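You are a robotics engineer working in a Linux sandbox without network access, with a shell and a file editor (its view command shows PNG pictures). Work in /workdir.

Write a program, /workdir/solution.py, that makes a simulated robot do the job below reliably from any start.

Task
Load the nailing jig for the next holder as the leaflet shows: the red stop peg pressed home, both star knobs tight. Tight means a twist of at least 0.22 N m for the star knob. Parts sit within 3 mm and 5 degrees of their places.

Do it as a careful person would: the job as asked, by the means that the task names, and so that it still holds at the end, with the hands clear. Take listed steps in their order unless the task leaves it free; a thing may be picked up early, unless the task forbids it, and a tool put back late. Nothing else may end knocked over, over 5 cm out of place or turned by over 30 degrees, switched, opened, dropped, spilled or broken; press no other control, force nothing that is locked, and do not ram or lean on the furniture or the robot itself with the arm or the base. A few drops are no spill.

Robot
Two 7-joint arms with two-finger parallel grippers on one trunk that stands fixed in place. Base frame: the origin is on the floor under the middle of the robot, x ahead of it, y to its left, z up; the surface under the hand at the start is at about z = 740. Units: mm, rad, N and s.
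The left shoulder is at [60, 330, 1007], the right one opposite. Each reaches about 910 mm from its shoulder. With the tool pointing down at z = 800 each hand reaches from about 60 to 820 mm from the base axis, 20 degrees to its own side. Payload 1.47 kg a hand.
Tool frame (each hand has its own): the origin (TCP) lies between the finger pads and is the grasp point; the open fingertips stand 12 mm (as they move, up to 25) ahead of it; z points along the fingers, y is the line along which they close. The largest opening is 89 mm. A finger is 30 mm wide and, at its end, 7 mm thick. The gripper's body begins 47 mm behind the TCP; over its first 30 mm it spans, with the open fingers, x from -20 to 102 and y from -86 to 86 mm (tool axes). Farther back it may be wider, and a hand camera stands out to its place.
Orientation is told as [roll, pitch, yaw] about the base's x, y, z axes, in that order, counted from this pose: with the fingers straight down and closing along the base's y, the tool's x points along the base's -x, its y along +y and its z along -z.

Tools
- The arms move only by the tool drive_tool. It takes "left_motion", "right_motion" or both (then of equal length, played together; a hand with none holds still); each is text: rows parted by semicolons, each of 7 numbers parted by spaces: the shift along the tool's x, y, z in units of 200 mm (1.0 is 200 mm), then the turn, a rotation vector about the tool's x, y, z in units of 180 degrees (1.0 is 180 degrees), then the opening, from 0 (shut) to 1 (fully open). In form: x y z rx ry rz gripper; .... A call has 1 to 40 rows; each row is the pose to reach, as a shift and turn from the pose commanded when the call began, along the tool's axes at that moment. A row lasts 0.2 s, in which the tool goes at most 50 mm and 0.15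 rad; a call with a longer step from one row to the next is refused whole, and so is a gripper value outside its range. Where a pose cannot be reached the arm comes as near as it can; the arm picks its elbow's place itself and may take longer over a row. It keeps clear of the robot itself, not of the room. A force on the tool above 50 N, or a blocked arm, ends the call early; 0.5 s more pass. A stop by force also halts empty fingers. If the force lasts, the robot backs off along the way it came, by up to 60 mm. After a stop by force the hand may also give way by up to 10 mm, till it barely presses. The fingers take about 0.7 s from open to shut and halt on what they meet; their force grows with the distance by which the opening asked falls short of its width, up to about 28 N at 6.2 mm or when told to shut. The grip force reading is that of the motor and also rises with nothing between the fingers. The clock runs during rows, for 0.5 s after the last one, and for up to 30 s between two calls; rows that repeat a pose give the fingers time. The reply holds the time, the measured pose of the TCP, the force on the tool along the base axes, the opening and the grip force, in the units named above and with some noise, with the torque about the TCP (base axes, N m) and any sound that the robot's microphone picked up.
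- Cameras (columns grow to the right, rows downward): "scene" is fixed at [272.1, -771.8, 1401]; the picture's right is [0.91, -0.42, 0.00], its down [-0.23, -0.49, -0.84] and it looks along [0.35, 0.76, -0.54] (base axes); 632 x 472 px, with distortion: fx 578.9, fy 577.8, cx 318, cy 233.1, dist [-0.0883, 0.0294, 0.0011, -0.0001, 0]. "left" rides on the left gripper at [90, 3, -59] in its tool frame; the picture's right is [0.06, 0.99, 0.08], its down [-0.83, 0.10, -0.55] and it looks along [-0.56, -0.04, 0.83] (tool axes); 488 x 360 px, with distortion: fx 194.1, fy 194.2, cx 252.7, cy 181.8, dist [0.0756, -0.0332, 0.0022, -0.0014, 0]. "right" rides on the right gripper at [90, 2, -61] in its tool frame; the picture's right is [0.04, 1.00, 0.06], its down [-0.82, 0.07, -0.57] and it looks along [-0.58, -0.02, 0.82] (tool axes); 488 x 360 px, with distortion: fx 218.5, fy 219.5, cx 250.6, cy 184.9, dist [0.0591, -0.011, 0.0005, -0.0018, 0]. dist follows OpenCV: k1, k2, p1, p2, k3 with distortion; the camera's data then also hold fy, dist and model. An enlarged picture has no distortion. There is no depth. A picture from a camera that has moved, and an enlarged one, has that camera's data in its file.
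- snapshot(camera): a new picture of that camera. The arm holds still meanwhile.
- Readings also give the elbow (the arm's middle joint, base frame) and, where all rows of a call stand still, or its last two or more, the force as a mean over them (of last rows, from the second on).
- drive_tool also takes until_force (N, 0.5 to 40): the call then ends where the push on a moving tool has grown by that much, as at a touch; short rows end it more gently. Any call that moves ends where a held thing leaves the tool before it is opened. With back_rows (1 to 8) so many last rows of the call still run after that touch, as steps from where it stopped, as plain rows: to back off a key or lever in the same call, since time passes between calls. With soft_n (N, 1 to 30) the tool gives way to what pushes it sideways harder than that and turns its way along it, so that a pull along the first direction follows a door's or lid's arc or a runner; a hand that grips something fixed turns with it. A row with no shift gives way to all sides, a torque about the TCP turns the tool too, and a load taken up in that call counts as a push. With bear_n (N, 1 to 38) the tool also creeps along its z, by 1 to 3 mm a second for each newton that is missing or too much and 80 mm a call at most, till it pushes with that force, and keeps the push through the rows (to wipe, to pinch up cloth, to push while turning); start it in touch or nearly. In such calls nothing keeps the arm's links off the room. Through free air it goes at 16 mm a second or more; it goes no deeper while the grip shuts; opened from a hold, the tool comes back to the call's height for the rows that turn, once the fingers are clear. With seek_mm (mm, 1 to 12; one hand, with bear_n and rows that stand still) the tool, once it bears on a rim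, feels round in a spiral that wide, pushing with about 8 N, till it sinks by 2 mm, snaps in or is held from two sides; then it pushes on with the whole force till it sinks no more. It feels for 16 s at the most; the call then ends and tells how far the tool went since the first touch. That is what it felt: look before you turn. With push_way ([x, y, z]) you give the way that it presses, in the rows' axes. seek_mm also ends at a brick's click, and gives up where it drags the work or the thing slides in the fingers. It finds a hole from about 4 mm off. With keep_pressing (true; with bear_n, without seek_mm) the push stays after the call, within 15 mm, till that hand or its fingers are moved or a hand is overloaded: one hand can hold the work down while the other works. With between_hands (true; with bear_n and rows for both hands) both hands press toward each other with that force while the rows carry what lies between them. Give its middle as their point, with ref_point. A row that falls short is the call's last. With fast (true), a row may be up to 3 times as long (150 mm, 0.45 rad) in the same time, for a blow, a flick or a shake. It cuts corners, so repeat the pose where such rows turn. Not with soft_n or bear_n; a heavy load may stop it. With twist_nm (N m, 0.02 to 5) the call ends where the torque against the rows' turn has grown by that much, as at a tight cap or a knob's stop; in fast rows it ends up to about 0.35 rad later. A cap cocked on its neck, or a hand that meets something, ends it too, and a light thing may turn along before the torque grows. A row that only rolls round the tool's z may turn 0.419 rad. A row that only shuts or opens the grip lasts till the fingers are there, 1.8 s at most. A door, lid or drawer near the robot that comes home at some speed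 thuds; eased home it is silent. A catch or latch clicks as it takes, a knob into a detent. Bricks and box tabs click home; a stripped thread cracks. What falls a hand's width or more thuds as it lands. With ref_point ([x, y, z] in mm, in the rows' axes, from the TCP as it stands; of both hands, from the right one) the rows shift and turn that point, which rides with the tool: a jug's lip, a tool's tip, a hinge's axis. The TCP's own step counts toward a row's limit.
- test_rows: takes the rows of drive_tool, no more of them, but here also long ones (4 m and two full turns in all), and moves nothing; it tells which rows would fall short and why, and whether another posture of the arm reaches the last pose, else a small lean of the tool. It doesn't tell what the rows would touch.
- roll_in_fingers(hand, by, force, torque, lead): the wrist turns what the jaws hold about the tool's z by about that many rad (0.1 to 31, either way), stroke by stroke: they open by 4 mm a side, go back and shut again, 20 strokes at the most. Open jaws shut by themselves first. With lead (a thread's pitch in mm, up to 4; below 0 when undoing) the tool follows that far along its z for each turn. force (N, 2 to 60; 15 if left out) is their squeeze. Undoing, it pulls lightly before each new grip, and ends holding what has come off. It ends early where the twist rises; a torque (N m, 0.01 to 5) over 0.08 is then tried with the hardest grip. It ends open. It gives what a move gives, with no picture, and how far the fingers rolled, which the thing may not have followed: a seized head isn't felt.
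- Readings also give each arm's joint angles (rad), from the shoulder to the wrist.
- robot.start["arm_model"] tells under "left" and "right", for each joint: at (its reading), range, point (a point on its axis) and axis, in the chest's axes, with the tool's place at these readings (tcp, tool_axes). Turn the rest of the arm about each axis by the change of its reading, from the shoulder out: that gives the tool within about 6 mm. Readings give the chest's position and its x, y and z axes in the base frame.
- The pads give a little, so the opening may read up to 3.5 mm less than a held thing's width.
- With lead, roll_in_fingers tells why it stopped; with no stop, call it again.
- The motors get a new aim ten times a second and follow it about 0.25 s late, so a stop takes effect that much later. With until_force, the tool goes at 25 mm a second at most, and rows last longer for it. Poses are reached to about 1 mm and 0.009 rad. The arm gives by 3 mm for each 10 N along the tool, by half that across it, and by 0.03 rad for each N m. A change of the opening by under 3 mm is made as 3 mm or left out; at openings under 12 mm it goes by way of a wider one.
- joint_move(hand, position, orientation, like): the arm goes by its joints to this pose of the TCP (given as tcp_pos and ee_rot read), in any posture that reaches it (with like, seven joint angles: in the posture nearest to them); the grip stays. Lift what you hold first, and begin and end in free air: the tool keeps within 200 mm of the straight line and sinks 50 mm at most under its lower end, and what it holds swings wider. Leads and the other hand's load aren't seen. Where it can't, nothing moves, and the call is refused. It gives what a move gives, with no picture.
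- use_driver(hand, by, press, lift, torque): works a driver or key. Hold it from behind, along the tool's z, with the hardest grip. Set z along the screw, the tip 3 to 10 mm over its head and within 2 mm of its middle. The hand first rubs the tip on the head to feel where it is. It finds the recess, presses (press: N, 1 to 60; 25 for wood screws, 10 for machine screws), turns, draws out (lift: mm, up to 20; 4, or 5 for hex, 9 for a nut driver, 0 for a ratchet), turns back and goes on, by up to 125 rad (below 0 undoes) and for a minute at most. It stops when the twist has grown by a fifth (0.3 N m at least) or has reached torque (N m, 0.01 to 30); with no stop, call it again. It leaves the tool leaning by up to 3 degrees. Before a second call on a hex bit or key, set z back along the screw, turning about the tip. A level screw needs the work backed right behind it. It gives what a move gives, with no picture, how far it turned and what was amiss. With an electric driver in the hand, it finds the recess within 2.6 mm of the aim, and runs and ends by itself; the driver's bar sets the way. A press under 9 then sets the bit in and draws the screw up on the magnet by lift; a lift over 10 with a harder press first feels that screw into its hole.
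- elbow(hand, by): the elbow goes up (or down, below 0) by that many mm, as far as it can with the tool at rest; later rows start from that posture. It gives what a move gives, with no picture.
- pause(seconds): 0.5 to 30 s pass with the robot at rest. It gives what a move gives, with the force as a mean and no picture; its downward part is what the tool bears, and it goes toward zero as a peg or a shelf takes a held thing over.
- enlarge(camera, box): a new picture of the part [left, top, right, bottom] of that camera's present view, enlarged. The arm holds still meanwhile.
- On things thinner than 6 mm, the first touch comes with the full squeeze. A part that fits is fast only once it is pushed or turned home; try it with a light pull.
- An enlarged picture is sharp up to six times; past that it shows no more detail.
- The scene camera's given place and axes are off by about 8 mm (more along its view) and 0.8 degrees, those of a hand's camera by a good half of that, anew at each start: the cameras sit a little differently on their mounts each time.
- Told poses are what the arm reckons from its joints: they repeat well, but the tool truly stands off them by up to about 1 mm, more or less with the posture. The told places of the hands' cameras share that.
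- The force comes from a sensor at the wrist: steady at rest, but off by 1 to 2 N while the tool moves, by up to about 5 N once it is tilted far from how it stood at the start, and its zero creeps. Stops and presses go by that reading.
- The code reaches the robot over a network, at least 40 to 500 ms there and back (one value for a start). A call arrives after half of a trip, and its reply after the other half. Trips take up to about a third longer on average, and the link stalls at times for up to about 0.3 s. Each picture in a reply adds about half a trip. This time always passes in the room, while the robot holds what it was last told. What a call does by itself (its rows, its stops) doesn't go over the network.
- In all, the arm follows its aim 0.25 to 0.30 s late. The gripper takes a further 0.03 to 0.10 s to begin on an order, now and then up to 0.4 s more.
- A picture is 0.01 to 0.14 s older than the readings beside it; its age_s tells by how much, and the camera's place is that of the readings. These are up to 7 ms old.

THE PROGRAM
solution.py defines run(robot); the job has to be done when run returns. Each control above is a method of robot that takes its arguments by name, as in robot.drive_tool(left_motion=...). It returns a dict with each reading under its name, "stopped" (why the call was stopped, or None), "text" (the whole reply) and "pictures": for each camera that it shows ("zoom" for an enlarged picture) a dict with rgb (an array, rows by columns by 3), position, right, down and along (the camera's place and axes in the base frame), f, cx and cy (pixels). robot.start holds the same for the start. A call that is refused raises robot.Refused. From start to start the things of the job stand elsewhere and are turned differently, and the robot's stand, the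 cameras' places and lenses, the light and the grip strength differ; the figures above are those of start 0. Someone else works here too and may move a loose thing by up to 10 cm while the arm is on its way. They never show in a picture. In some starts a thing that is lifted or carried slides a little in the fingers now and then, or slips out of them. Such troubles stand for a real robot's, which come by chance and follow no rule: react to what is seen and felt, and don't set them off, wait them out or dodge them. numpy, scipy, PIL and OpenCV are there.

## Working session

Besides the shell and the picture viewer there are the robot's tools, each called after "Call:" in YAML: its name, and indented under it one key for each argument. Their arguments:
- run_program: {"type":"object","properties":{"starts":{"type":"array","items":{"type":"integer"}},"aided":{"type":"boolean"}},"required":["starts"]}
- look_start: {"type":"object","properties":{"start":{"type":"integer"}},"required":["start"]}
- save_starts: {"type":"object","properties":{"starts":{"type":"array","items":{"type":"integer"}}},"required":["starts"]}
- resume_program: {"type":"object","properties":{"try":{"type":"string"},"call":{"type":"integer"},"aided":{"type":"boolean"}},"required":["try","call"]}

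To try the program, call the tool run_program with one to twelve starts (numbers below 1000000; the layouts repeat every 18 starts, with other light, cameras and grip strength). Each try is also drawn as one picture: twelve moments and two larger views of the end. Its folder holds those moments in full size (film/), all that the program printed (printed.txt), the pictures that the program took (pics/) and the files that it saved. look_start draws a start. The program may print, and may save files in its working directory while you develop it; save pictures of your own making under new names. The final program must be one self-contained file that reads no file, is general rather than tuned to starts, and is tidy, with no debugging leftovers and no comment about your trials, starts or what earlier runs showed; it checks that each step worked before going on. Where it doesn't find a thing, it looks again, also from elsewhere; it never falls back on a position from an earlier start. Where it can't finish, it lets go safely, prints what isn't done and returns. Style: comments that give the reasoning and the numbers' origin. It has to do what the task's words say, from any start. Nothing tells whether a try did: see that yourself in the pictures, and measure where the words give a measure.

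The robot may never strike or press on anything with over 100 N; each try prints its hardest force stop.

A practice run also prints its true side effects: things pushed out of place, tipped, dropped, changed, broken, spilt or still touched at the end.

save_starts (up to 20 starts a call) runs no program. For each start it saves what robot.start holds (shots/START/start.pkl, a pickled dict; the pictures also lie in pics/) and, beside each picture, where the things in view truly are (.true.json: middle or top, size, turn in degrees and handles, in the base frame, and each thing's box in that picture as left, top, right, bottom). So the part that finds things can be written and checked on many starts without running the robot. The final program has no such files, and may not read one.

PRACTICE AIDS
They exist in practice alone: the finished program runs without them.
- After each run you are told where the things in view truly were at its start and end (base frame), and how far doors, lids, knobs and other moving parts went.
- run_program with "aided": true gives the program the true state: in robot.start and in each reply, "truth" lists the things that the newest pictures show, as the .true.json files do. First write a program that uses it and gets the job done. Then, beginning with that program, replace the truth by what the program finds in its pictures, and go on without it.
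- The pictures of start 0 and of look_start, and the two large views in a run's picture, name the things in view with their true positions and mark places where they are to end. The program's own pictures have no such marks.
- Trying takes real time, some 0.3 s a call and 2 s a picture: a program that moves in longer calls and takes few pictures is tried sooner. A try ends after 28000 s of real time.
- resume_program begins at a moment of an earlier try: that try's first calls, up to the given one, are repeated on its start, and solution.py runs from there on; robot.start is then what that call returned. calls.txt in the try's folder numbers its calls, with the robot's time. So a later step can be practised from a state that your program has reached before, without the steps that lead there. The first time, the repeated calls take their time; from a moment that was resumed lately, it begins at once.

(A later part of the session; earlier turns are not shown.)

```bash
cd /workdir/dev; cat src/p1_geo.py src/p2_shapes.py src/p4_arm.py
```

```text
from collections import namedtuple
from functools import lru_cache, partial
from itertools import islice, product
from operator import itemgetter

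import cv2
import numpy as np
from scipy.spatial import cKDTree
from scipy.spatial.transform import Rotation

# --------------------------------------------------------------------------
# Poses: 4 x 4 matrices, mm and degrees
# --------------------------------------------------------------------------
EX, EY, EZ = np.eye(3)
FIRST = itemgetter(0)                      # options are tuples that begin with their cost or score


def shift(x=0.0, y=0.0, z=0.0):
    T = np.eye(4)
    T[:3, 3] = x, y, z
    return T


def turn(axis, degrees):
    T = np.eye(4)
    T[:3, :3] = cv2.Rodrigues(np.radians(degrees) * np.asarray(axis, float))[0]
    return T


def frame(x, y, z, origin):
    T = np.eye(4)
    T[:3] = np.array([x, y, z, origin]).T
    return T


def inv(T):
    return frame(*T[:3, :3], -T[:3, :3].T @ T[:3, 3])


def apply(T, points):
    return np.asarray(points, float) @ T[:3, :3].T + T[:3, 3]


def scaled(pose, scale):
    return frame(*pose[:3, :3].T, pose[:3, 3] * scale)


def raised(pose, height):
    return shift(0, 0, height) @ pose


def unit(v):
    return v / np.maximum(np.linalg.norm(v, axis=-1, keepdims=True), 1e-12)


def step_of(six):
    """The pose of a shift (mm) and a rotation vector (rad)."""
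    return shift(*six[:3]) @ turn(six[3:6], np.degrees(1.0))


def six_of(T):
    return np.r_[T[:3, 3], Rotation.from_matrix(T[:3, :3]).as_rotvec()]


def spread(mm, degrees):
    """How uncertain a pose is, along and about its own axes."""
    return np.r_[np.ones(3) * mm, np.radians(np.ones(3) * degrees)]


def differ(a, b, mm, degrees):
    return bool(np.any(np.abs(six_of(inv(a) @ b)) > spread(mm, degrees)))


def yaw_of(T):
    return np.degrees(np.arctan2(T[1, 0], T[0, 0]))


def wrap(degrees):
    return (degrees + 180.0) % 360.0 - 180.0


def angle(a, b):
    return np.degrees(np.arccos(np.clip(unit(a) @ unit(b), -1.0, 1.0)))


# --------------------------------------------------------------------------
# Shapes: the edges that a camera may see, and the faces that may hide them
# --------------------------------------------------------------------------
class Shape:
    def __init__(self):
        self.edges = []       # start, end and the normals of the two faces that meet there
        self.smooth = []      # the edges of a rounded surface show only as its outline
        self.faces = []       # triangles
        self.rivals = []      # moves after which it looks nearly the same, and misleads a fit
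        self.cache = {}

    def loft(self, rings, place=np.eye(4), smooth=(), round_rings=(), caps=True):
        """A solid through rings of equally many points, each anticlockwise seen from the next.

        smooth is True or lists the corners that are rounded off; round_rings does so for rings.
        """
        rings = apply(place, rings)
        count = rings.shape[1]
        after = np.roll(rings, -1, axis=1)
        sides = unit(np.cross(after[1:] - rings[:-1], rings[1:] - after[:-1]))
        ends = unit(np.cross(rings, after).sum(1))
        normals = np.concatenate([[np.tile(-ends[0], (count, 1))], sides,
                                  [np.tile(ends[-1], (count, 1))]])
        for k in range(len(rings)):
            self.edges += list(np.stack([rings[k], after[k], normals[k], normals[k + 1]], 1))
            self.smooth += [k in round_rings] * count
        for k in range(len(rings) - 1):
            self.edges += list(np.stack([rings[k], rings[k + 1], sides[k],
                                         np.roll(sides[k], 1, axis=0)], 1))
            self.smooth += [smooth is True or i in smooth for i in range(count)]
        # A third of a round thing's facets is enough to tell what it hides.
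        rings = rings[:, ::3] if smooth is True else rings
        after = np.roll(rings, -1, axis=1)
        for k in range(len(rings) - 1):
            self.faces += list(np.stack([rings[k], after[k], after[k + 1]], 1))
            self.faces += list(np.stack([rings[k], after[k + 1], rings[k + 1]], 1))
        if caps:
            for a, b in ((after[0], rings[0]), (rings[-1], after[-1])):
                self.faces += list(np.stack([np.tile(a.mean(0), (len(a), 1)), a, b], 1))
        return self

    def prism(self, outline, low, high, place=np.eye(4), **style):
        return self.loft([level(outline, low), level(outline, high)], place, **style)

    def lathe(self, profile, place=np.eye(4), **style):
        """A turned solid from (radius, height) pairs."""
        return self.loft([level(circle(r), z) for r, z in profile], place, smooth=True, **style)

    def mark(self, outline, place):
        """An outline on a flat face: the mouth of a hole, the head of a screw."""
        ring = apply(place, level(outline, 0.0))
        normal = np.tile(place[:3, 2], (len(ring), 1))
        self.edges += list(np.stack([ring, np.roll(ring, -1, axis=0), normal, normal], 1))
        self.smooth += [False] * len(ring)
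        return self

    def samples(self, spacing):
        """Points along the edges, evenly spaced: (edge, point, direction)."""
        if spacing not in self.cache:
            edges = np.array(self.edges)
            span = edges[:, 1] - edges[:, 0]
            length = np.linalg.norm(span, axis=1)
            ends = np.cumsum(length)
            at = np.arange(spacing / 2, ends[-1], spacing)
            index = np.searchsorted(ends, at)
            share = 1 - (ends[index] - at) / length[index]
            self.cache[spacing] = dict(
                index=index, share=share, point=edges[index, 0] + share[:, None] * span[index],
                along=unit(span[index]), normals=edges[index, 2:],
                smooth=np.array(self.smooth)[index])
        return self.cache[spacing]

    def surface(self, spacing):
        """Points about spacing apart, all over the faces and along the edges."""
        if ("surface", spacing) not in self.cache:
            origin, a, b = self.triangles().transpose(1, 0, 2)
            a, b = a - origin, b - origin
            areas = np.cumsum(np.linalg.norm(np.cross(a, b), axis=1)) / (2 * spacing ** 2)
            count = np.arange(int(areas[-1]))
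            face = np.searchsorted(areas, count + 0.5)
            u, v = np.outer([0.754878, 0.569840], count) % 1     # the R2 sequence spreads evenly
            u, v = np.where(u + v > 1, [1 - u, 1 - v], [u, v])[..., None]
            edges = self.samples(spacing)
            self.cache["surface", spacing] = np.r_[origin[face] + u * a[face] + v * b[face],
                                                   edges["point"][~edges["smooth"]]]
        return self.cache["surface", spacing]

    def corners(self):
        """Those of the box around the shape."""
        ends = np.array(self.edges)[:, 0]
        return np.stack(np.meshgrid(*np.c_[ends.min(0), ends.max(0)]), -1).reshape(-1, 3)

    def triangles(self):
        if "faces" not in self.cache:
            self.cache["faces"] = np.array(self.faces)
        return self.cache["faces"]


def level(outline, z):
    return np.c_[np.asarray(outline, float), np.full(len(outline), z)]


def circle(radius, count=36):
    a = np.arange(count) * 2 * np.pi / count
    return radius * np.c_[np.cos(a), np.sin(a)]


def oblong(x, y):
    return np.array([(-x, -y), (x, -y), (x, y), (-x, y)], float)


def mirrored(half):
    """The outline whose half at y < 0 is given, in the order of rising x."""
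    half = np.asarray(half, float)
    return np.r_[half, half[::-1] * (1, -1)]


# --------------------------------------------------------------------------
# The things. Sizes are measured from enlarged pictures; all things share one scale, which is
# found anew on the jig. Tapered parts have x toward the narrow end, and z up.
# --------------------------------------------------------------------------
UPRIGHT = frame(EX, EZ, -EY, [0, 0, 0])    # stands an outline up in the x-z plane
ACROSS = frame(EY, EZ, EX, [0, 0, 0])      # stands it up in the y-z plane
TAPER = 4.72                               # of the jig, core, face slat and guide, each side
PLATE_THICK = 18.3
STUD_X, STUD_TOP = 72.6, 96.2
PEG_HOLE = (0.0, -62.8)
SLAT_THICK = 7.55
SIDE_TOP = 73.35                           # the side slats' level edge, over the plate
SIDE_TAPER, SIDE_HALF, FACE_HALF = 3.6, 27.99, 41.89
CORE_BODY, CORE_TOP, CORE_HANDLE = 40.3, 59.0, 21.6
GUIDE_THICK, GUIDE_TOP, GUIDE_HANDLE = 6.0, 28.0, 18.0
KNOB_TOP = 17.1
PEG_TOP, PEG_HEAD, PEG_TIP = 84.1, 39.4, 13.0     # from its shoulder, which rests on the hole's rim
BLOCK_TOP = 21.8
SLOT_PITCH, SLOT_FLOOR = 45.47, 8.0


def side_frame(side):
    """Along the core's flank, on the far (+1) or the near (-1) side of the jig."""
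    return shift(0, side * 33.75, 0) @ turn(EZ, -side * TAPER)


def jig_shape():
    """Origin: the middle of the plate's top; y runs toward the two pins."""
    shape = Shape().prism(oblong(125.87, 85.81), -PLATE_THICK, 0)
    for x, y in oblong(111.05, 70.71):
        shape.mark(circle(3.09), shift(x, y, 0.3))
    shape.mark(circle(6.09), shift(*PEG_HOLE, 0))
    ramp = [(-75.73, 0), (78.23, 0), (78.23, 27.21), (-75.73, 7.82)]
    stop = [(-89.15, 0), (-75.67, 0), (-75.67, 17.94), (-78.02, 23.15), (-89.15, 23.15)]
    fence = np.array([(8.62, 0), (18.56, 0), (18.56, 38.34), (10.82, 38.34), (8.62, 34.2)])
    core_stop = np.array([(61.14, 0), (66.72, 0), (66.72, 9.07), (63.0, 9.07), (61.14, 5.87)])
    for s in (-1, 1):
        shape.prism(ramp, *sorted([0, -s * 8.75]), side_frame(s) @ UPRIGHT)
        shape.prism(stop, *sorted([s * 0.77, -s * 9.41]), side_frame(s) @ UPRIGHT)
        shape.prism((fence * (s, 1))[::s], -62.9, 62.16, side_frame(s) @ ACROSS)
        shape.prism((core_stop * (s, 1))[::s], -14.17, 14.17, UPRIGHT)
        shape.lathe([(3.85, 0), (3.85, STUD_TOP - 1.9), (3.02, STUD_TOP)], shift(s * STUD_X))
    for along in (-46.58, 44.5):
        shape.lathe([(3.98, 35.3), (3.98, 83.7), (1.5, 89.0)],
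                    side_frame(1) @ shift(along, 12.94), round_rings=(0, 1))
    return shape


def tapered(length, width, degrees=TAPER):
    rise = np.tan(np.radians(degrees)) * length
    return mirrored([(-length, -width - rise), (length, -width + rise)])


def add_handle(shape, length, width, low, high, radius):
    """A bar with rounded corners and top edges."""
    def ring(inset, z):
        arc = np.radians([0, 30, 60, 90])
        return level(np.concatenate([
            corner + (radius - inset) * np.c_[np.cos(arc + a), np.sin(arc + a)]
            for corner, a in zip(oblong(length - radius, width - radius),
                                 np.radians([180, 270, 0, 90]))]), z)
    rings = [ring(0, low)] + [ring(radius * i, high - radius * d) for i, d in
                              ((0, 1), (0.134, 0.5), (0.5, 0.134), (0.95, 0))]
    return shape.loft(rings, smooth=range(16), round_rings=(1, 2, 4))


def core_shape():
    rings = [level(tapered(60.52 - inset, 33.43 - inset), z)
             for inset, z in ((1.9, 0), (0, 3.5), (0, CORE_BODY - 4.1), (2.0, CORE_BODY))]
    return add_handle(Shape().loft(rings), 40.42, CORE_HANDLE / 2, CORE_BODY, CORE_TOP, 2.4)


def guide_shape():
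    shape = Shape().prism(tapered(86.75, 41.5), 0, GUIDE_THICK)
    for s in (-1, 1):
        shape.mark(circle(4.62), shift(s * STUD_X, 0, GUIDE_THICK))
        for t in (-1, 1):
            shape.mark(circle(2.93), shift(s * 50.43, t * (37.59 - s * 4.15), GUIDE_THICK + 0.2))
    return add_handle(shape, 24.0, GUIDE_HANDLE / 2, GUIDE_THICK, GUIDE_TOP, 3.0)


def slat_shape(length, width, degrees, ears, notch_x, notch_y):
    """A tapered board with a notch in each end; origin in its middle, z through its thickness."""
    (_, wide), (_, narrow) = tapered(length, width, degrees)[:2]
    outline = mirrored([(notch_x[0], -notch_y[0]), (-length, wide + ears[0]), (-length, wide),
                        (length, narrow), (length, narrow + ears[1]), (notch_x[1], -notch_y[1])])
    shape = Shape().prism(outline, -SLAT_THICK / 2, SLAT_THICK / 2)
    # Seen edge on, only the short edges tell where a slat ends: they count threefold.
    shape.edges += shape.edges[-len(outline):] * 2
    shape.smooth += [False] * len(outline) * 2
    return shape


def knob_shape():
    """Six lobes, one of them along x."""
    def star(inset, z):
        radius = 17.28 + 1.83 * np.cos(np.arange(72) * np.pi / 6) - inset
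        return level(radius[:, None] * circle(1.0, 72), z)
    shape = Shape().loft([star(0, 6.9), star(0, KNOB_TOP - 1.2), star(0.88, KNOB_TOP)],
                         smooth=True, round_rings=(1,))
    top = shift(0, 0, KNOB_TOP)
    shape.rivals = [turn(EZ, yaw) @ side for side in (np.eye(4), top @ turn(EX, 180))
                    for yaw in range(0, 60, 10)][1:]
    return shape.lathe([(9.0, 0), (9.0, 6.9)]).mark(circle(4.28), top).mark(circle(4.28), turn(EX, 180))


def peg_shape():
    profile = [(9.06, 0), (9.06, 42.7), (PEG_HEAD / 2, 58.75), (PEG_HEAD / 2, 80.9), (17.3, PEG_TOP)]
    return Shape().lathe(profile, round_rings=(2,)).lathe([(6.0, -PEG_TIP), (6.0, 0)])


def rack_shape():
    shape = Shape().prism(oblong(93.1, 65.69), 0, 23.6)
    for slot in (-1, 0, 1):
        shape.mark(oblong(83.04, 4.73), shift(0, slot * SLOT_PITCH, 23.6))
    return shape


def tip_ahead(opening):
    """How far the fingertips stand ahead of the TCP: each swings on a 55 mm link."""
    return 12.0 + np.sqrt(55.0 ** 2 - (opening / 2 - 8.935) ** 2) - 42.04


@lru_cache(maxsize=200)
def finger_shape(opening):
    """Pad, plate and rib of both fingers, in the tool frame."""
    def blade(width, end, radius):
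        arc = np.radians([0, 30, 60, 90])
        corner = np.c_[width - radius * (1 - np.cos(arc)), end - radius * (1 - np.sin(arc))]
        return np.r_[[(-width, -44), (width, -44)], corner, corner[::-1] * (-1, 1)]
    shape = Shape()
    for half_turn in (0, 180):
        place = turn(EZ, half_turn) @ shift(0, -opening / 2, tip_ahead(opening)) @ UPRIGHT
        for outline, inner, outer in ((blade(14.57, -1.09, 2.7), 0, 1.97),
                                      (blade(15.89, 0, 3.6), 1.97, 6.88),
                                      (blade(7.93, -8.4, 4.75), 6.88, 10.76)):
            shape.prism(outline, inner, outer, place, smooth=range(2, 10))
    return shape


@lru_cache(maxsize=200)
def hand_shape(opening):
    """Roughly the knuckles, the palm, the wrist and the box on its back."""
    root, half = tip_ahead(opening) - 38.0, opening / 2
    shape = Shape()
    for half_turn in (0, 180):
        knuckle = [(half, root), (half + 16, root), (half + 38, root - 24), (62, -80), (0, -80)]
        shape.prism(knuckle[::-1], -18, 18, turn(EZ, half_turn) @ ACROSS)
    shape.prism(oblong(20, 36), -76, -47).prism(oblong(40, 56), -250, -76)
    return shape.prism(oblong(11, 24), -140, -85, shift(-50))


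def camera_shape(x, y, z):
    """The hand's camera with its lens at this place, and the bracket that runs to the wrist."""
    outline = [(x + 14, z + 11), (x - 15, z - 6), (40, -150), (40, -190), (x + 38, z - 25)]
    return Shape().prism(outline, -18, 18, shift(0, y, 0) @ UPRIGHT)


SHAPES = {
    "jig": jig_shape(), "core": core_shape(), "guide": guide_shape(), "knob": knob_shape(),
    "peg": peg_shape(), "rack": rack_shape(),
    "leaflet": Shape().prism(oblong(210, 1), 0, 330),
    "block": Shape().prism(oblong(26.25, 26.25), 0, BLOCK_TOP),
    "side": slat_shape(76.69, SIDE_HALF, SIDE_TAPER, (3.5, 3.3), (-65.8, 65.8), (17.59, 10.29)),
    "face": slat_shape(79.65, FACE_HALF, TAPER, (5.5, 5.2), (-66.56, 65.91), (27.0, 16.2)),
}
KINDS = {shape: kind for kind, shape in SHAPES.items()}


# --------------------------------------------------------------------------
# The arms
# --------------------------------------------------------------------------
DOWN = np.diag([-1.0, 1.0, -1.0, 1.0])     # the tool at roll = pitch = yaw = 0
WIDEST = 88.8                              # what the opening reads when fully open
WRIST = 88.0                               # how far the forearm bulges beside the wrist's joints
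OVER_ALL = 135.0                           # the studs, the tallest things, end 115 mm over the table


class Trouble(Exception):
    """A step did not work out; the job then looks at how things are and tries again."""


def pointing_down(x, y, z, yaw):
    return shift(x, y, z) @ turn(EZ, yaw) @ DOWN


def camera_pose(picture):
    axes = Rotation.from_matrix(np.c_[picture["right"], picture["down"], picture["along"]])
    return frame(*axes.as_matrix().T, picture["position"])


class Arm:
    """One arm, its gripper and its camera; readings is shared and always the newest."""

    def __init__(self, robot, readings, side):
        self.robot, self.readings, self.side = robot, readings, side
        self.sign = 1 if side == "left" else -1
        self.model = readings["arm_model"][side]
        self.chest = frame(*np.array(readings["chest axes"]), readings["chest position"])
        self.shoulder = apply(self.chest, self.model["point"][0])
        self.asked = WIDEST
        self.load = self.grip = None       # the body in the fingers, and how it was taken
        self.fix = np.eye(4)               # the true camera in the frame of the told one
        self.wall = shift(0, 450) @ turn(EX, 90)       # z points into the room; measured with the jig
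        self.lens = self.call("snapshot", camera=side)["pictures"][side]
        self.mount = inv(self.tool) @ camera_pose(self.lens)
        self.camera = camera_shape(*self.mount[:3, 3])
        self.aim = self.tool               # the pose last commanded, as far as it is known

    def call(self, name, **arguments):
        reply = getattr(self.robot, name)(**arguments)
        self.readings.update(reply)
        if self.load and name != "pause" and (self.opening < 3 or "left the tool" in reply["text"]):
            raise Trouble("it has slipped out of the fingers")
        return reply

    def read(self, name):
        return np.array(self.readings[self.side + "_" + name], float)

    @property
    def tool(self):
        rotation = Rotation.from_euler("xyz", self.read("ee_rot")).as_matrix()
        return frame(*rotation.T, self.read("tcp_pos")) @ DOWN

    @property
    def opening(self):
        return float(self.read("opening"))

    def true_grip(self):
        """The grip as the load now sits in it, rather than as it was meant."""
        return self.grip._replace(tool=inv(self.load.pose))

    def outline(self, opening):
        """Points on the fingers, and on the rest of the hand, in the tool frame."""
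        opening = round(2 * opening) / 2
        return (finger_shape(opening).surface(2.5),
                np.r_[hand_shape(opening).surface(6.0), self.camera.surface(6.0)])

    def bulk(self):
        """Points on the hand as it is now, and on its load."""
        return np.concatenate(self.outline(self.opening) + ((self.load.surface(4.0),) if self.load else ()))

    def chain(self, joints):
        """The tool's pose and a point and the direction of each joint's axis."""
        T, points, axes = self.chest, [], []
        for q, at, point, axis in zip(joints, *(self.model[k] for k in ("at", "point", "axis"))):
            point, axis = np.array(point), unit(np.array(axis))
            points.append(apply(T, point))
            axes.append(T[:3, :3] @ axis)
            T = T @ shift(*point) @ turn(axis, np.degrees(q - at)) @ shift(*-point)
        return T @ frame(*self.model["tool_axes"], self.model["tcp"]), np.array(points), np.array(axes)

    def posture(self, goal):
        """The plain posture at this pose, or None: joint 3 at zero, so that the elbow stays over
        the line from shoulder to wrist. Left to itself the elbow drifts out toward the wall."""
        hub = apply(goal, [0.0, 0.0, -250.0]) - self.shoulder
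        if np.linalg.norm(hub) > 800:
            return None
        bearing = np.arctan2(hub[1], hub[0])
        # Start from the tool pointing down, and lean it over to the goal in a few steps.
        lean = np.cross(-EZ, goal[:3, 2])
        lean = unit(lean) * np.radians(angle(-EZ, goal[:3, 2]))
        upright = step_of(np.r_[0, 0, 0, -lean]) @ goal
        roll = wrap(self.sign * (yaw_of(upright @ DOWN) - np.degrees(bearing)) - 180.0)
        joints = np.array([-self.sign * bearing, 0.3, 0.0, 1.5, 0.0, 1.3, np.radians(roll)])
        for share in np.minimum(np.arange(40) / 12.0, 1.0):
            aim = step_of(np.r_[0, 0, 0, lean * share]) @ upright
            aim[:3, 3] = self.shoulder + hub + 250.0 * aim[:3, 2]
            tool, points, axes = self.chain(joints)
            error = np.r_[(aim - tool)[:3, 3] / 300.0, six_of(aim @ inv(tool))[3:]]
            if share == 1.0 and np.linalg.norm(error) < 1e-3:
                joints[6] = np.radians(wrap(np.degrees(joints[6])))
                low, high = np.array(self.model["range"]).T
                clear = apply(inv(self.wall), points[4:])[:, 2].min() > WRIST
                return joints if clear and np.all((joints > low + 0.1) & (joints < high - 0.1)) else None
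            J = np.r_[np.cross(axes, tool[:3, 3] - points).T / 300.0, axes.T]
            J[:, 2] = 0.0
            step = J.T @ np.linalg.solve(J @ J.T + 1e-4 * np.eye(6), error)
            joints += step * min(1.0, 0.3 / np.abs(step).max())
        return None

    def drawn_in(self, tool, most):
        """The pose, drawn toward the shoulder by up to most mm if it is out of reach; or None."""
        inward = unit((self.shoulder - tool[:3, 3]) * (1, 1, 0))
        poses = (shift(*inward * distance) @ tool for distance in range(0, most + 1, 4))
        return next((pose for pose in poses if self.posture(pose) is not None), None)

    def drive(self, poses, **stops):
        """Rows count from the commanded pose, which is not told. It is reckoned along, and drawn
        a little toward the measured pose, which strays from it by some 0.5 mm at each move."""
        back, grip = inv(self.aim), np.clip(self.asked / WIDEST, 0.0, 1.0)
        steps = [six_of(back @ pose) / np.repeat([200.0, np.pi], 3) for pose in poses]
        rows = ";".join(" ".join("%.5f" % v for v in (*step, grip)) for step in steps)
        reply = self.call("drive_tool", **{self.side + "_motion": rows}, **stops)
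        lost = reply["stopped"] or differ(poses[-1], self.tool, 2.5, 1.5)
        self.aim = self.tool if lost else poses[-1] @ step_of(0.25 * six_of(inv(poses[-1]) @ self.tool))
        return reply

    def go(self, goal, speed=30.0, **stops):
        """Go straight, at most speed mm a row, gently at both ends; False if the arm was stopped."""
        six = six_of(inv(self.aim) @ goal)
        # The sine profile's longest step is pi / 2 of the mean; a row may turn by 0.15 rad.
        count = np.pi / 2 * max(np.linalg.norm(six[:3]) / speed, np.linalg.norm(six[3:]) / 0.12)
        count = int(np.clip(np.ceil(count), 1, 40))
        shares = 0.5 - 0.5 * np.cos(np.arange(1, count + 1) * np.pi / count)
        return not self.drive([self.aim @ step_of(six * share) for share in shares], **stops)["stopped"]

    def feel(self, goal, force, speed=1.5):
        """Creep straight on; True at a touch. The arm stops 0.25 s late, which at 1.5 mm a row
        is 2 mm or 6 N more."""
        six = six_of(inv(self.aim) @ goal)
        count = int(np.clip(np.ceil(np.linalg.norm(six[:3]) / speed), 1, 40))
        path = [self.aim @ step_of(six * k / count) for k in range(1, count + 1)]
        return bool(self.drive(path, until_force=force)["stopped"])

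    def swing(self, goal, splits=3):
        """Go by the joints, through free air, into the plain posture at the goal."""
        joints = self.posture(goal)
        if joints is None:
            raise Trouble("a pose is out of the %s arm's reach" % self.side)
        angles = Rotation.from_matrix((goal @ DOWN)[:3, :3]).as_euler("xyz")
        try:
            reply = self.call("joint_move", hand=self.side, position=goal[:3, 3].tolist(),
                              orientation=angles.tolist(), like=joints.tolist())
        except self.robot.Refused as refusal:
            if not splits:
                raise Trouble("the %s arm was refused: %s" % (self.side, refusal))
            # A long way may be refused where its halves are not.
            self.swing(self.chain((self.read("joint angles") + joints) / 2)[0], splits - 1)
            return self.swing(goal, splits - 1)
        self.aim = self.tool if reply["stopped"] else goal
        if reply["stopped"]:
            raise Trouble("the %s arm was stopped: %s" % (self.side, reply["stopped"]))

    def rest_force(self):
        """The force as a mean over rows that stand still."""
        self.drive([self.aim] * 3)
        return self.read("ft_force")

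    def open_to(self, opening):
        self.asked = min(opening, WIDEST)
        self.drive([self.aim] * 2)

    def boxes(self, points, margin, count):
        """Up to count boxes of the picture that show these points and margin mm around them."""
        lens, size = self.lens, np.array(self.lens["rgb"].shape[1::-1])
        q = apply(inv(self.tool @ self.mount @ self.fix), points).reshape(-1, 3)
        depth = np.maximum(q[:, 2:], 20.0)
        at, rim = np.array([lens["cx"], lens["cy"]]) + lens["f"] * q[:, :2] / depth, lens["f"] * margin / depth
        low, high = np.clip(at - rim, 0, size), np.clip(at + rim, 0, size)

        def share(group):
            return (high[group].max(0) - low[group].min(0)) / size
        groups = [np.arange(len(at))]
        # Halve the largest box again and again; a picture is sharp up to six times.
        while len(groups) < count and share(groups[-1]).max() > 0.2:
            group = groups.pop()
            along = at[group, share(group).argmax()]
            first = along <= (along.min() + along.max()) / 2
            groups = sorted(groups + [g for g in (group[first], group[~first]) if len(g)],
                            key=lambda g: share(g).max())
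            if first.all():
                break
        for group in groups:
            half = size / 2 * np.clip(share(group).max(), 1 / 6, 1.0)
            middle = np.clip((low[group].min(0) + high[group].max(0)) / 2, half, size - half)
            yield [int(round(v)) for v in (*(middle - half), *(middle + half))]
```

```bash
cd /workdir/dev; cat lg.sh mk.sh rp.py ed.py st.py x_drop.py; ls /workdir/runs | tail -14; cat /workdir/runs/030_start51/printed.txt | cut -c1-1500
```

```text
#!/bin/bash
# lg.sh run from to : compact log between call numbers
awk -v a=$2 -v b=$3 '{ if (match($0,/#[0-9]+/)) n=substr($0,RSTART+1,RLENGTH-1)+0; if (n>=a && n<=b && $0 !~ /SUMMARY/) print }' /workdir/runs/$1*/log.txt | grep -v "^  fit.*${4:-.}" | sed -E 's/drive<//; s/<(load|attempt|<lambda>|_dattempt)//g; s/ov\/[^ ]*//; s/ +/ /g; s/\[ /[/g; s/ \]/]/g; s/\{.until_force.: ([0-9.]+)\}/uf\1/; s/stopped in row ([0-9]+) \((left|right) hand\):/r\1/; s/ M \[[^]]*\]//; s/ gf [0-9.-]+//' | cut -c1-${W:-210}
#!/bin/bash
# mk.sh [python dict for the dev wrapper | final]
cd /workdir/dev
if [ "$1" = final ]; then cat src/p*.py > ../solution.py
else (cat src/p*.py; echo; echo "CFG = dict($1)"; cat dbg.py) > ../solution.py; fi
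python -m py_compile ../solution.py && wc -l ../solution.py
# replay helpers
import sys,glob,pickle,time
exec(''.join(open(f).read() for f in sorted(glob.glob('/workdir/dev/src/p*.py'))))
from util import mont
np.set_printoptions(precision=2,suppress=True,linewidth=170)
class U(pickle.Unpickler):
    def persistent_load(s,p):
        if p in('none','robot'): return None
        if isinstance(p,tuple): return np.zeros(p[1],np.uint8) if p[0]=='zeros' else cv2.imdecode(np.frombuffer(p[1],np.uint8),1)
        return SHAPES[p[2:]] if p[0]=='S' else globals()[p[2:]]
def files(run,pat): return sorted(glob.glob(f'/workdir/runs/{run}*/dump/{pat}*'))
def load(f):
    d=U(open(f,'rb')).load()
    for v in d.get('views',[]): v.image=cv2.GaussianBlur(np.sqrt(255.0*(v.rgb.astype(np.float32)+4)),(0,0),0.8)
    return d
def draw(v,bodies,others=(),sc=1):
    im=cv2.resize((255*(v.rgb/255)**.8).astype(np.uint8),None,fx=sc,fy=sc,interpolation=cv2.INTER_CUBIC)
    for b in bodies:
        for p in (v.visible(b,[*bodies,*others],2.)[2]+.5)*sc-.5: cv2.circle(im,(int(p[0]*16),int(p[1]*16)),8,(0,255,255),-1,cv2.LINE_AA,4)
    return im
def sub(f,a,b,n=1):
    f='/workdir/dev/'+({'1':'src/p1_geo.py','2':'src/p2_shapes.py','3':'src/p3_vision.py','4':'src/p4_arm.py','5':'src/p5_plan.py','6':'src/p6_bench.py','7':'src/p7_job.py'}.get(str(f),f))
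    s=open(f).read(); assert s.count(a)>=1,(f,a); assert n==0 or s.count(a)==1,('many',f,a); open(f,'w').write(s.replace(a,b))
# st.py run pattern... : stack overlays into a.png
import sys,glob,numpy as np
from PIL import Image
run=glob.glob('/workdir/runs/'+sys.argv[1]+'*')[0]
fs=[f for p in sys.argv[2:] for f in sorted(glob.glob(run+'/ov/'+p+'*'))]
ims=[Image.open(f) for f in fs]; W=1952; x=y=0; pos=[]
for i in ims:
    if x+i.width>W and x: x=0;y+=360
    pos.append((x,y)); x+=i.width
o=Image.new('RGB',(max(p[0]+i.width for p,i in zip(pos,ims)),y+360))
from PIL import ImageDraw
for p,i,f in zip(pos,ims,fs): o.paste(i,p); ImageDraw.Draw(o).text((p[0]+3,p[1]+3),f.split('/')[-1],fill=(255,255,0))
o.save('/workdir/dev/a.png'); print([f.split('/')[-1] for f in fs])
_pick = Job.pick; _done = set()
def _dpick(self, way, body):
    arm = _pick(self, way, body)
    key = DBG['step']
    if key not in _done and key in CFG.get('drop', range(20)):
        _done.add(key)
        if CFG.get('H'): arm.go(raised(arm.aim, CFG['H']))
        load, arm.load = arm.load, None
        arm.open_to(arm.opening + 4); arm.load = load
        DBG['ev'].append('DROP %s' % body.kind)
        arm.open_to(0)
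    return arm
Job.pick = _dpick
028_start48
029_start27
030_start49
030_start50
030_start51
030_start52
030_start53
030_start54
030_start55
030_start56
030_start57
030_start58
030_start59
030_start60
steps 14 calls 1151 cpu 279 | #170 Could not seat the far side slat: it is no longer where it was. | #264 Could not seat the far side slat: no hand can get at it as it lies. | #374 Could not seat the far side slat: no hand can get at it as it lies. | #478 Could not seat the far side slat: no hand can get at it as it lies. | #518 Could not seat the far side slat: no hand can get at it as it lies. | #735 Could not seat the far side slat: it has slid too far for the grip that the other hand meant to take. | #786 Could not seat the far side slat: it has slid too far for the grip that the other hand meant to take. | #835 Could not seat the near side slat: no hand can get at it as it lies. | #1151 The jig is loaded.
```

```bash
cd /workdir/dev; W=170 ./lg.sh 030_start51 20 270 | grep -v "go<scour" | head -120
```

```text
 #21 t40 r swing<calibrate<begin [589.6 -10. 969.7] yaw -134.9 tilt 0.1 F [0.1 0.2 0.2] op 88.7 
 #23 t44 r swing<calibrate<begin [590. -10.3 969.8] yaw 90.0 tilt 0.1 F [0.1 0.3 -0.2] op 88.7 
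 #25 t52 r swing<travel<visit<survey [500.2 -200.4 1060.4] yaw -0.3 tilt 0.3 F [-0.1 0.3 -0.3] op 88.7 
 see #27 sight core 0.65 at [528.7 -290.8 747.6] yaw -92.5 moved [-0.43 0.51 0.3] [-0.3 -0.24 0.51] 
 see #29 sight guide 0.77 at [706. -279.4 747.6] yaw -58.7 moved [-0.88 0.47 0.46] [0.07 0.15 0.11] 
 see #31 sight knob 0.80 at [499.6 -30.1 747.] yaw 17.4 moved [0.58 0.6 0.27] [0.14 -0.2 -0.73] 
 see #32 sight knob 0.82 at [483.2 -98.9 746.9] yaw 52.2 moved [-0.55 -0.65 0.08] [0.06 -0.04 4.54] 
 #33 t63 r swing<travel<park<visit [450.2 -249.9 1069.8] yaw 45.1 tilt 28.0 F [-0.2 0.2 -0.3] op 88.7 
 #34 t70 l swing<travel<visit<survey [500. 200. 1060.2] yaw 0.0 tilt 0.2 F [0.3 -0.1 -0.3] op 88.7 
 see #36 sight rack 0.38 at [640.9 265.5 747.4] yaw -109.9 moved [-0.43 0.19 0.29] [-0.23 0.15 -0.2] 
 see #37 sight rack 0.21 at [619.3 273.3 747.4] yaw -109.9 moved [-0.38 0.25 0.47] [-0.12 0.13 -0.39] 
 see #38 sight rack 0.11 at [658. 257.4 747.] yaw -113.0 moved [0.15 0.46 0.15] [-0.16 0.27 0.36] 
 see #39 sight rack 0.16 at [664.6 256.7 748.] yaw -110.0 moved [-0.48 -5.57 1.21] [-0.09 -0.22 0.64] 
 #40 t79 l swing<travel<park<visit [449.7 249.8 1070.2] yaw -44.9 tilt 28.1 F [0.6 0.7 0.4] op 88.7 
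 #41 t86 r swing<travel<visit<survey [499.3 -200. 1059.8] yaw 0.1 tilt 0.0 F [-0.4 0.2 0.1] op 88.7 
 see #43 sight rack 0.18 at [494.3 -426.8 746.8] yaw -1.8 moved [0.62 0.85 -0.01] [-0.01 -0.05 0.06] 
 see #44 sight rack 0.15 at [369.6 -447.5 747.] yaw -91.8 moved [0.04 0.68 -0.02] [0.15 0.12 0.06] 
 see #45 sight rack 0.18 at [494.2 -427.1 746.7] yaw 178.2 moved [-0.51 -0.74 -0.02] [-0.05 0.05 0.04] 
 see #46 sight rack 0.12 at [831.4 -99.4 745.1] yaw -91.1 moved [-2.33 6.99 -1.57] [0.11 0.38 -0.99] 
 #47 t94 r swing<travel<park<visit [450. -250. 1069.9] yaw 44.9 tilt 28.0 F [0.1 0.1 -0.3] op 88.7 
 #48 t101 l swing<travel<visit<survey [499.9 199.4 1059.6] yaw 0.0 tilt 0.3 F [0.1 0.3 0.] op 88.7 
 see #50 sight peg 0.71 at [483. 87.7 767.] yaw 0.1 moved [-0.55 1.1 0.12] [0.27 0.35 0.24] 
 see #51 sight block 0.13 at [480.2 90.7 746.8] yaw -2.4 moved [-2.84 2.98 -0.] [0.03 -0.03 -2.4] 
== step 1 seat the core call #51 cpu 11
 WAY straight ('right', 'cost 0.7', 'w 20.0 op 44.0', 'tips', array([0. , 0. , 40.8]), 'tilt 0 yaw -92') cpu 0.1
 #52 t109 l swing<travel<park<pick [449.6 250.2 1070.4] yaw -45.0 tilt 28.1 F [0.6 0.5 0.2] op 88.7 
 #53 t114 r swing<travel<pick<fetch [529.6 -291.1 894.2] yaw -92.2 tilt 0.3 F [-0.2 0.6 -0.2] op 88.7 
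 #54 t116 r open_to<pick<fetch [529.5 -291.1 894.1] yaw -92.3 tilt 0.3 F [-0.1 0.5 -0.3] op 44.4 
 see #56 sight core 0.67 at [526.1 -290.9 747.7] yaw -92.5 moved [0.16 -2.58 0.03] [-0.22 0.08 -0.07] 
 #57 t119 r go<take<pick [526.8 -291. 848.6] yaw -92.3 tilt 0.3 F [0.1 0.3 0.3] op 44.4 uf5 
 see #59 sight core 0.83 at [526.3 -291.2 747.4] yaw -92.5 moved [0.3 0.23 -0.21] [0.92 -0.04 0.02] 
 #60 t120 r go<take<pick [525.8 -291.7 843.3] yaw -92.8 tilt 0.3 F [0. 0.3 0.8] op 44.4 uf5 
 #61 t124 r feel<take<pick [525.7 -291.7 813.] yaw -92.8 tilt 0.3 F [0. 0.3 0.3] op 44.4 uf5 
 #62 t125 r open_to<take<pick [525.5 -291. 813.4] yaw -92.6 tilt 0.3 F [-0.6 0.7 1.3] op 20.3 
 #63 t128 r go<pick<fetch [525.3 -291.4 853.5] yaw -92.6 tilt 0.4 F [-0.5 0.1 -1.6] op 20.3 uf35 
 WAY placing ('right', 'cost 0.7', 'w 20.0 op 44.0', 'tips', array([0. , 0. , 40.8]), 'tilt 0 yaw -92') cpu 0.0
 #64 t130 r go<travel<visit [525. -291.5 948.4] yaw -92.6 tilt 0.3 F [0. 0.2 -1.4] op 20.3 
 #65 t132 r swing<travel<visit<lower [672.1 -29.4 947.9] yaw -91.8 tilt 0.3 F [0. 0.2 -1.6] op 20.3 
 see #69 measure core 0.64 at [671.3 -29.7 882.7] yaw -91.2 moved [-0.21 -0.81 0.77] [-0.52 0.03 0.51] 
 #70 t138 r go<lower [671.4 -32.8 871.2] yaw -92.4 tilt 0.5 F [0.2 0.3 -1.6] op 20.3 uf10 
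 see #74 measure core 0.54 at [671.3 -32.9 805.8] yaw -91.9 moved [0.09 0. -0.23] [-0.17 -0.09 -0.05] 
 #75 t141 r go<lower [671.4 -32.6 871.4] yaw -92.3 tilt 0.5 F [0.3 0.5 -1.6] op 20.3 uf10 
 #76 t148 r feel<lower [671.9 -32.1 830.2] yaw -92.4 tilt 0.4 F [-2.5 -0.5 4.4] op 20.3 uf10 
 #77 t150 r open_to<release [671.7 -32.2 830.2] yaw -92.3 tilt 0.4 F [0. 0.3 0.1] op 44.1 
 #78 t152 r go<release [671.6 -31.4 866.5] yaw -92.3 tilt 0.4 F [0.1 0.4 -0.5] op 44.1 
 see #82 examine core 0.55 at [671.9 -32.1 764.7] yaw -91.6 moved [0.03 0.12 -0.63] [0.24 0.15 0.25] 
 EXAMINE #82 core (array([0.27, 0.3 , 0.14]), '0.3')
== step 2 seat the far side slat call #82 cpu 15
 #83 t156 r go<travel<park [671.5 -31.7 906.5] yaw -92.3 tilt 0.4 F [-0.3 0.5 -0.2] op 44.1 
 #84 t160 r swing<travel<park<visit [450.1 -250.2 1070.4] yaw 44.8 tilt 28.0 F [-0.2 0.5 -0.2] op 44.1 
 #85 t167 l swing<travel<visit<survey [500.3 199.8 1059.8] yaw -0.1 tilt 0.1 F [0.3 -0.1 -0.1] op 88.7 
 see #87 sight rack 0.36 at [640.7 265.2 747.9] yaw -109.9 moved [-0.61 0.56 -0.14] [-0. 0.25 -0.21] 
 see #88 sight rack 0.21 at [619.1 273. 747.9] yaw -109.9 moved [-0.4 0.18 0.26] [-0.13 0.13 -0.22] 
 see #89 sight rack 0.12 at [664.8 254.1 747.8] yaw -113.2 moved [0.44 -0.68 0.09] [0.3 0.1 0.11] 
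 see #90 sight rack 0.20 at [609.4 276.6 747.8] yaw -109.9 moved [-0.49 -0.85 0.15] [-0.11 0.13 0.29] 
 #91 t176 l swing<travel<park<visit [450. 250.1 1070.3] yaw -45.1 tilt 28.0 F [0.5 0.9 0.6] op 88.7 
 #92 t182 r swing<travel<visit<survey [499.8 -199.5 1059.5] yaw 0.2 tilt 0.0 F [-0.2 0.3 0.2] op 44.1 
 see #94 sight rack 0.18 at [494.3 -426.3 747.7] yaw 178.2 moved [-0.59 -0.84 0.02] [0.05 -0.03 0.02] 
 see #95 sight rack 0.15 at [369.8 -447.3 747.6] yaw -91.8 moved [-0.09 0.73 0.03] [-0.02 0.06 -0.03] 
 see #96 sight rack 0.18 at [494.3 -426.2 747.7] yaw -1.8 moved [0.61 0.84 -0.03] [-0.03 0.01 0.04] 
 see #97 sight rack 0.18 at [469.9 -400. 747.6] yaw -91.8 moved [-0.77 0.65 -0.04] [0.03 0.03 0.04] 
 #98 t187 r swing<travel<visit<scour [653.3 -32.3 956.8] yaw -3.8 tilt 0.3 F [-0.4 0.7 -0.3] op 44.1 
 #109 t198 r swing<travel<visit<scour [677.5 -86. 957.] yaw -8.9 tilt 0.0 F [-0.1 0.5 0.1] op 44.1 
 see #119 scour side 0.50 at [754.6 34.3 770.9] yaw 86.4 moved [175.54 138.79 -3.63] [-114.42 -57.83 39.14] 
 see #121 sight side 0.65 at [756. 35.1 767.1] yaw 86.4 moved [1.06 3.95 1.03] [0.91 0.09 -0.05] 
 #122 t210 r swing<travel<visit<scour [584.8 -73.5 957.8] yaw -4.6 tilt 0.1 F [0.1 0.6 0.3] op 44.1 
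 see #132 scour side 0.36 at [626.6 -4.8 774.8] yaw 91.2 moved [626.58 -4.8 774.76] [-57.08 -60.8 75.06] 
 see #134 sight side 0.38 at [619.8 -7.8 774.] yaw 91.3 moved [-2.85 2.27 6.52] [-0.34 -0.19 -0.29] 
 #135 t228 r swing<travel<park<visit [449.8 -250.2 1070.5] yaw 45.3 tilt 28.0 F [-0.4 0.7 0.3] op 44.1 
 #136 t234 l swing<travel<visit<scour [677.6 85.5 958.1] yaw 9.1 tilt 0.2 F [0.1 0.1 -0.1] op 88.7 
 see #148 sight side 0.22 at [652.6 -46.2 828.5] yaw 94.7 moved [0.09 0.27 0.14] [0.61 -0.06 -0.21] 
 #149 t248 l swing<travel<visit<scour [585. 73. 957.9] yaw 4.8 tilt 0.3 F [0.2 -0.2 -0.2] op 88.7 
 see #159 scour side 0.39 at [621.8 204.7 778.] yaw 163.6 moved [621.82 204.73 778.03] [-6.57 -37.05 159.84] 
 see #161 sight side 0.18 at [616.3 203.7 783.3] yaw 163.0 moved [4.95 -0.04 5.89] [-0.99 0.08 -0.64] 
 see #161 scour side 0.41 at [717.9 -24.9 790.2] yaw 85.1 moved [-164.15 165.57 90.89] [-97.62 91.24 -6.02] 
 see #163 sight side 0.64 at [721.4 -29.6 785.] yaw 85.1 moved [-4.41 6.09 2.12] [0.26 -0.13 0.03] 
 WAY straight None cpu 0.1
 WAY straight None cpu 0.1
 WAY roundabout ('left', 'cost 3.2', 'w 7.0 op 17.0', 'tips', array([48.8, -10.9, 0.]), 'tilt 42 yaw -107') cpu 4.5
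 WAY roundabout None cpu 1.5
 #164 t270 l swing<travel<pick<fetch [724.8 112.4 924.3] yaw -107.3 tilt 41.9 F [0.1 1.1 0.9] op 88.7 
 #165 t272 l open_to<pick<fetch [724.8 112.3 924.5] yaw -107.4 tilt 41.9 F [0.3 1. 0.9] op 16.8 
 #166 t276 l go<size_up<pick [658. 114.2 914.2] yaw -107.4 tilt 41.9 F [0.3 0.7 0.8] op 16.8 uf8 
 #168 t277 l go<size_up<pick [724.4 112.8 924.5] yaw -107.4 tilt 41.8 F [0.6 1.1 0.6] op 16.8 
 see #170 sight side 0.25 at [755.6 33.9 765.7] yaw 86.5 moved [-1.13 0.97 1.13] [-1.4 -0.02 -0.11] 
Could not seat the far side slat: it is no longer where it was.
 #171 t280 l recover<run [724.3 112.7 924.4] yaw -107.4 tilt 41.9 F [0.2 1.1 0.8] op 16.8 {'seconds': 1.5} 
 #172 t283 l go<recover [700.3 136. 961.8] yaw -107.3 tilt 41.9 F [0.2 0.7 0.6] op 16.8 uf10 
== step 2 seat the far side slat call #172 cpu 41
 #173 t288 l swing<travel<visit<scour [666.2 62. 957.4] yaw 6.9 tilt 0.2 F [0.3 -0.2 -0.2] op 16.8 
 #184 t299 l swing<travel<visit<scour [677.4 86. 957.9] yaw 9.0 tilt 0.0 F [0.1 0. -0.1] op 16.8 
 #195 t316 l swing<travel<park<visit [449.6 250. 1070.5] yaw -45.2 tilt 27.9 F [0.5 0.3 0.5] op 16.8 
 #196 t322 r swing<travel<visit<scour [678.1 -86. 956.5] yaw -9.0 tilt 0.2 F [-0.7 0.3 0.4] op 44.1 
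 see #208 sight side 0.34 at [652.8 -171.2 756.3] yaw 174.6 moved [4.41 0.2 -0.63] [-0.08 -0.03 -0.13] 
 #209 t340 r swing<travel<park<visit [449.9 -250.6 1069.8] yaw 45.4 tilt 28.1 F [-0.2 0.2 0.3] op 44.1 
 #210 t346 l swing<travel<visit<survey [539.6 119.8 1060.3] yaw 20.0 tilt 0.3 F [0.3 0.1 0.1] op 16.8 
 see #212 sight rack 0.43 at [639. 264.5 748.] yaw -109.9 moved [-1.05 -0.33 -0.24] [-0.12 -0.13 -0.1] 
 see #213 sight rack 0.26 at [617.3 272.3 748.2] yaw -109.9 moved [-0.95 -0.06 0.09] [-0.14 -0.16 -0.36] 
 see #214 sight rack 0.22 at [655.4 259.9 746.] yaw -111.1 moved [-2.01 -0.09 -1.51] [0.61 0.53 0.52] 
 see #215 sight rack 0.14 at [651.2 250.8 747.8] yaw -111.5 moved [-1.32 -5.74 0.14] [0.26 -0.14 1.27] 
 #216 t354 l swing<travel<park<visit [449.3 249.9 1069.6] yaw -44.9 tilt 28.2 F [0.3 0.8 0.5] op 16.8 
 #217 t360 r swing<travel<visit<survey [539.9 -120.1 1060.2] yaw -19.8 tilt 0.0 F [-0.5 0.7 0.3] op 44.1 
 see #219 sight rack 0.18 at [382. -368.2 747.1] yaw -91.9 moved [1.03 0.28 -0.11] [-0.19 -0.26 0.14] 
 see #220 sight rack 0.15 at [372.1 -192.3 745.7] yaw -91.8 moved [-2.46 -2.09 -1.97] [0.37 0.14 0.2] 
 see #221 sight rack 0.14 at [405.9 -368.3 747.6] yaw -91.9 moved [0.2 -0.9 -0.18] [0.4 0.09 0.94] 
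 see #222 sight rack 0.14 at [417.6 -364.8 747.3] yaw -91.8 moved [-0.16 0.86 -0.12] [0.11 -0.13 0.05] 
 #223 t369 r swing<travel<park<visit [450.3 -250.4 1070.1] yaw 45.1 tilt 28.0 F [-0.5 0.6 0.] op 44.1 
 #224 t375 l swing<travel<visit<scour [584.9 73.3 957.7] yaw 4.8 tilt 0.1 F [0.5 0.2 -0.1] op 16.8 
 see #234 scour side 0.32 at [620.5 205.6 776.6] yaw 163.1 moved [620.53 205.61 776.63] [24.72 169.73 34.64] 
 see #236 sight side 0.27 at [618. 207.5 778.6] yaw 162.9 moved [2.88 1.79 -1.52] [-0.06 -0.15 0.08] 
 #237 t393 l swing<travel<park<visit [450.4 249.8 1069.8] yaw -44.8 tilt 28.2 F [0.4 0.6 0.6] op 16.8 
 #238 t399 r swing<travel<visit<scour [585.3 -74.1 957.8] yaw -4.9 tilt 0.1 F [-0.5 0.6 0.3] op 44.1 
 see #248 scour side 0.33 at [624.7 -16.7 777.8] yaw 91.1 moved [624.75 -16.66 777.82] [-56.07 -59.69 75.55] 
 see #250 sight side 0.33 at [624.2 -16.3 777.4] yaw 90.9 moved [0.34 0.52 0.4] [-0.29 0.25 -0.] 
 #251 t416 r swing<travel<park<visit [450.4 -250.2 1070.] yaw 44.9 tilt 28.1 F [-0.7 0.6 0.1] op 44.1 
 #252 t423 l swing<travel<visit<scour [711.9 219.9 957.6] yaw 21.1 tilt 0.2 F [0.1 -0.1 0.] op 16.8 
 see #262 scour side 0.62 at [689. 245.3 783.8] yaw 71.3 moved [688.95 245.27 783.78] [67.33 35.86 67.99] 
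 see #264 sight side 0.55 at [688.1 245.7 783.6] yaw 71.2 moved [0.12 0.16 -0.99] [1.32 -0.25 0.48] 
 WAY straight None cpu 0.1
 WAY roundabout None cpu 1.5
```

```bash
cd /workdir/dev; python st.py 030_start51 036_ 051_ 212_ 121_ 163_ 170_
```

```text
['036_sight_rack_15.jpg', '051_sight_block_24.jpg', '212_sight_rack_49.jpg', '121_sight_side_39.jpg', '163_sight_side_46.jpg', '170_sight_side_47.jpg']
```

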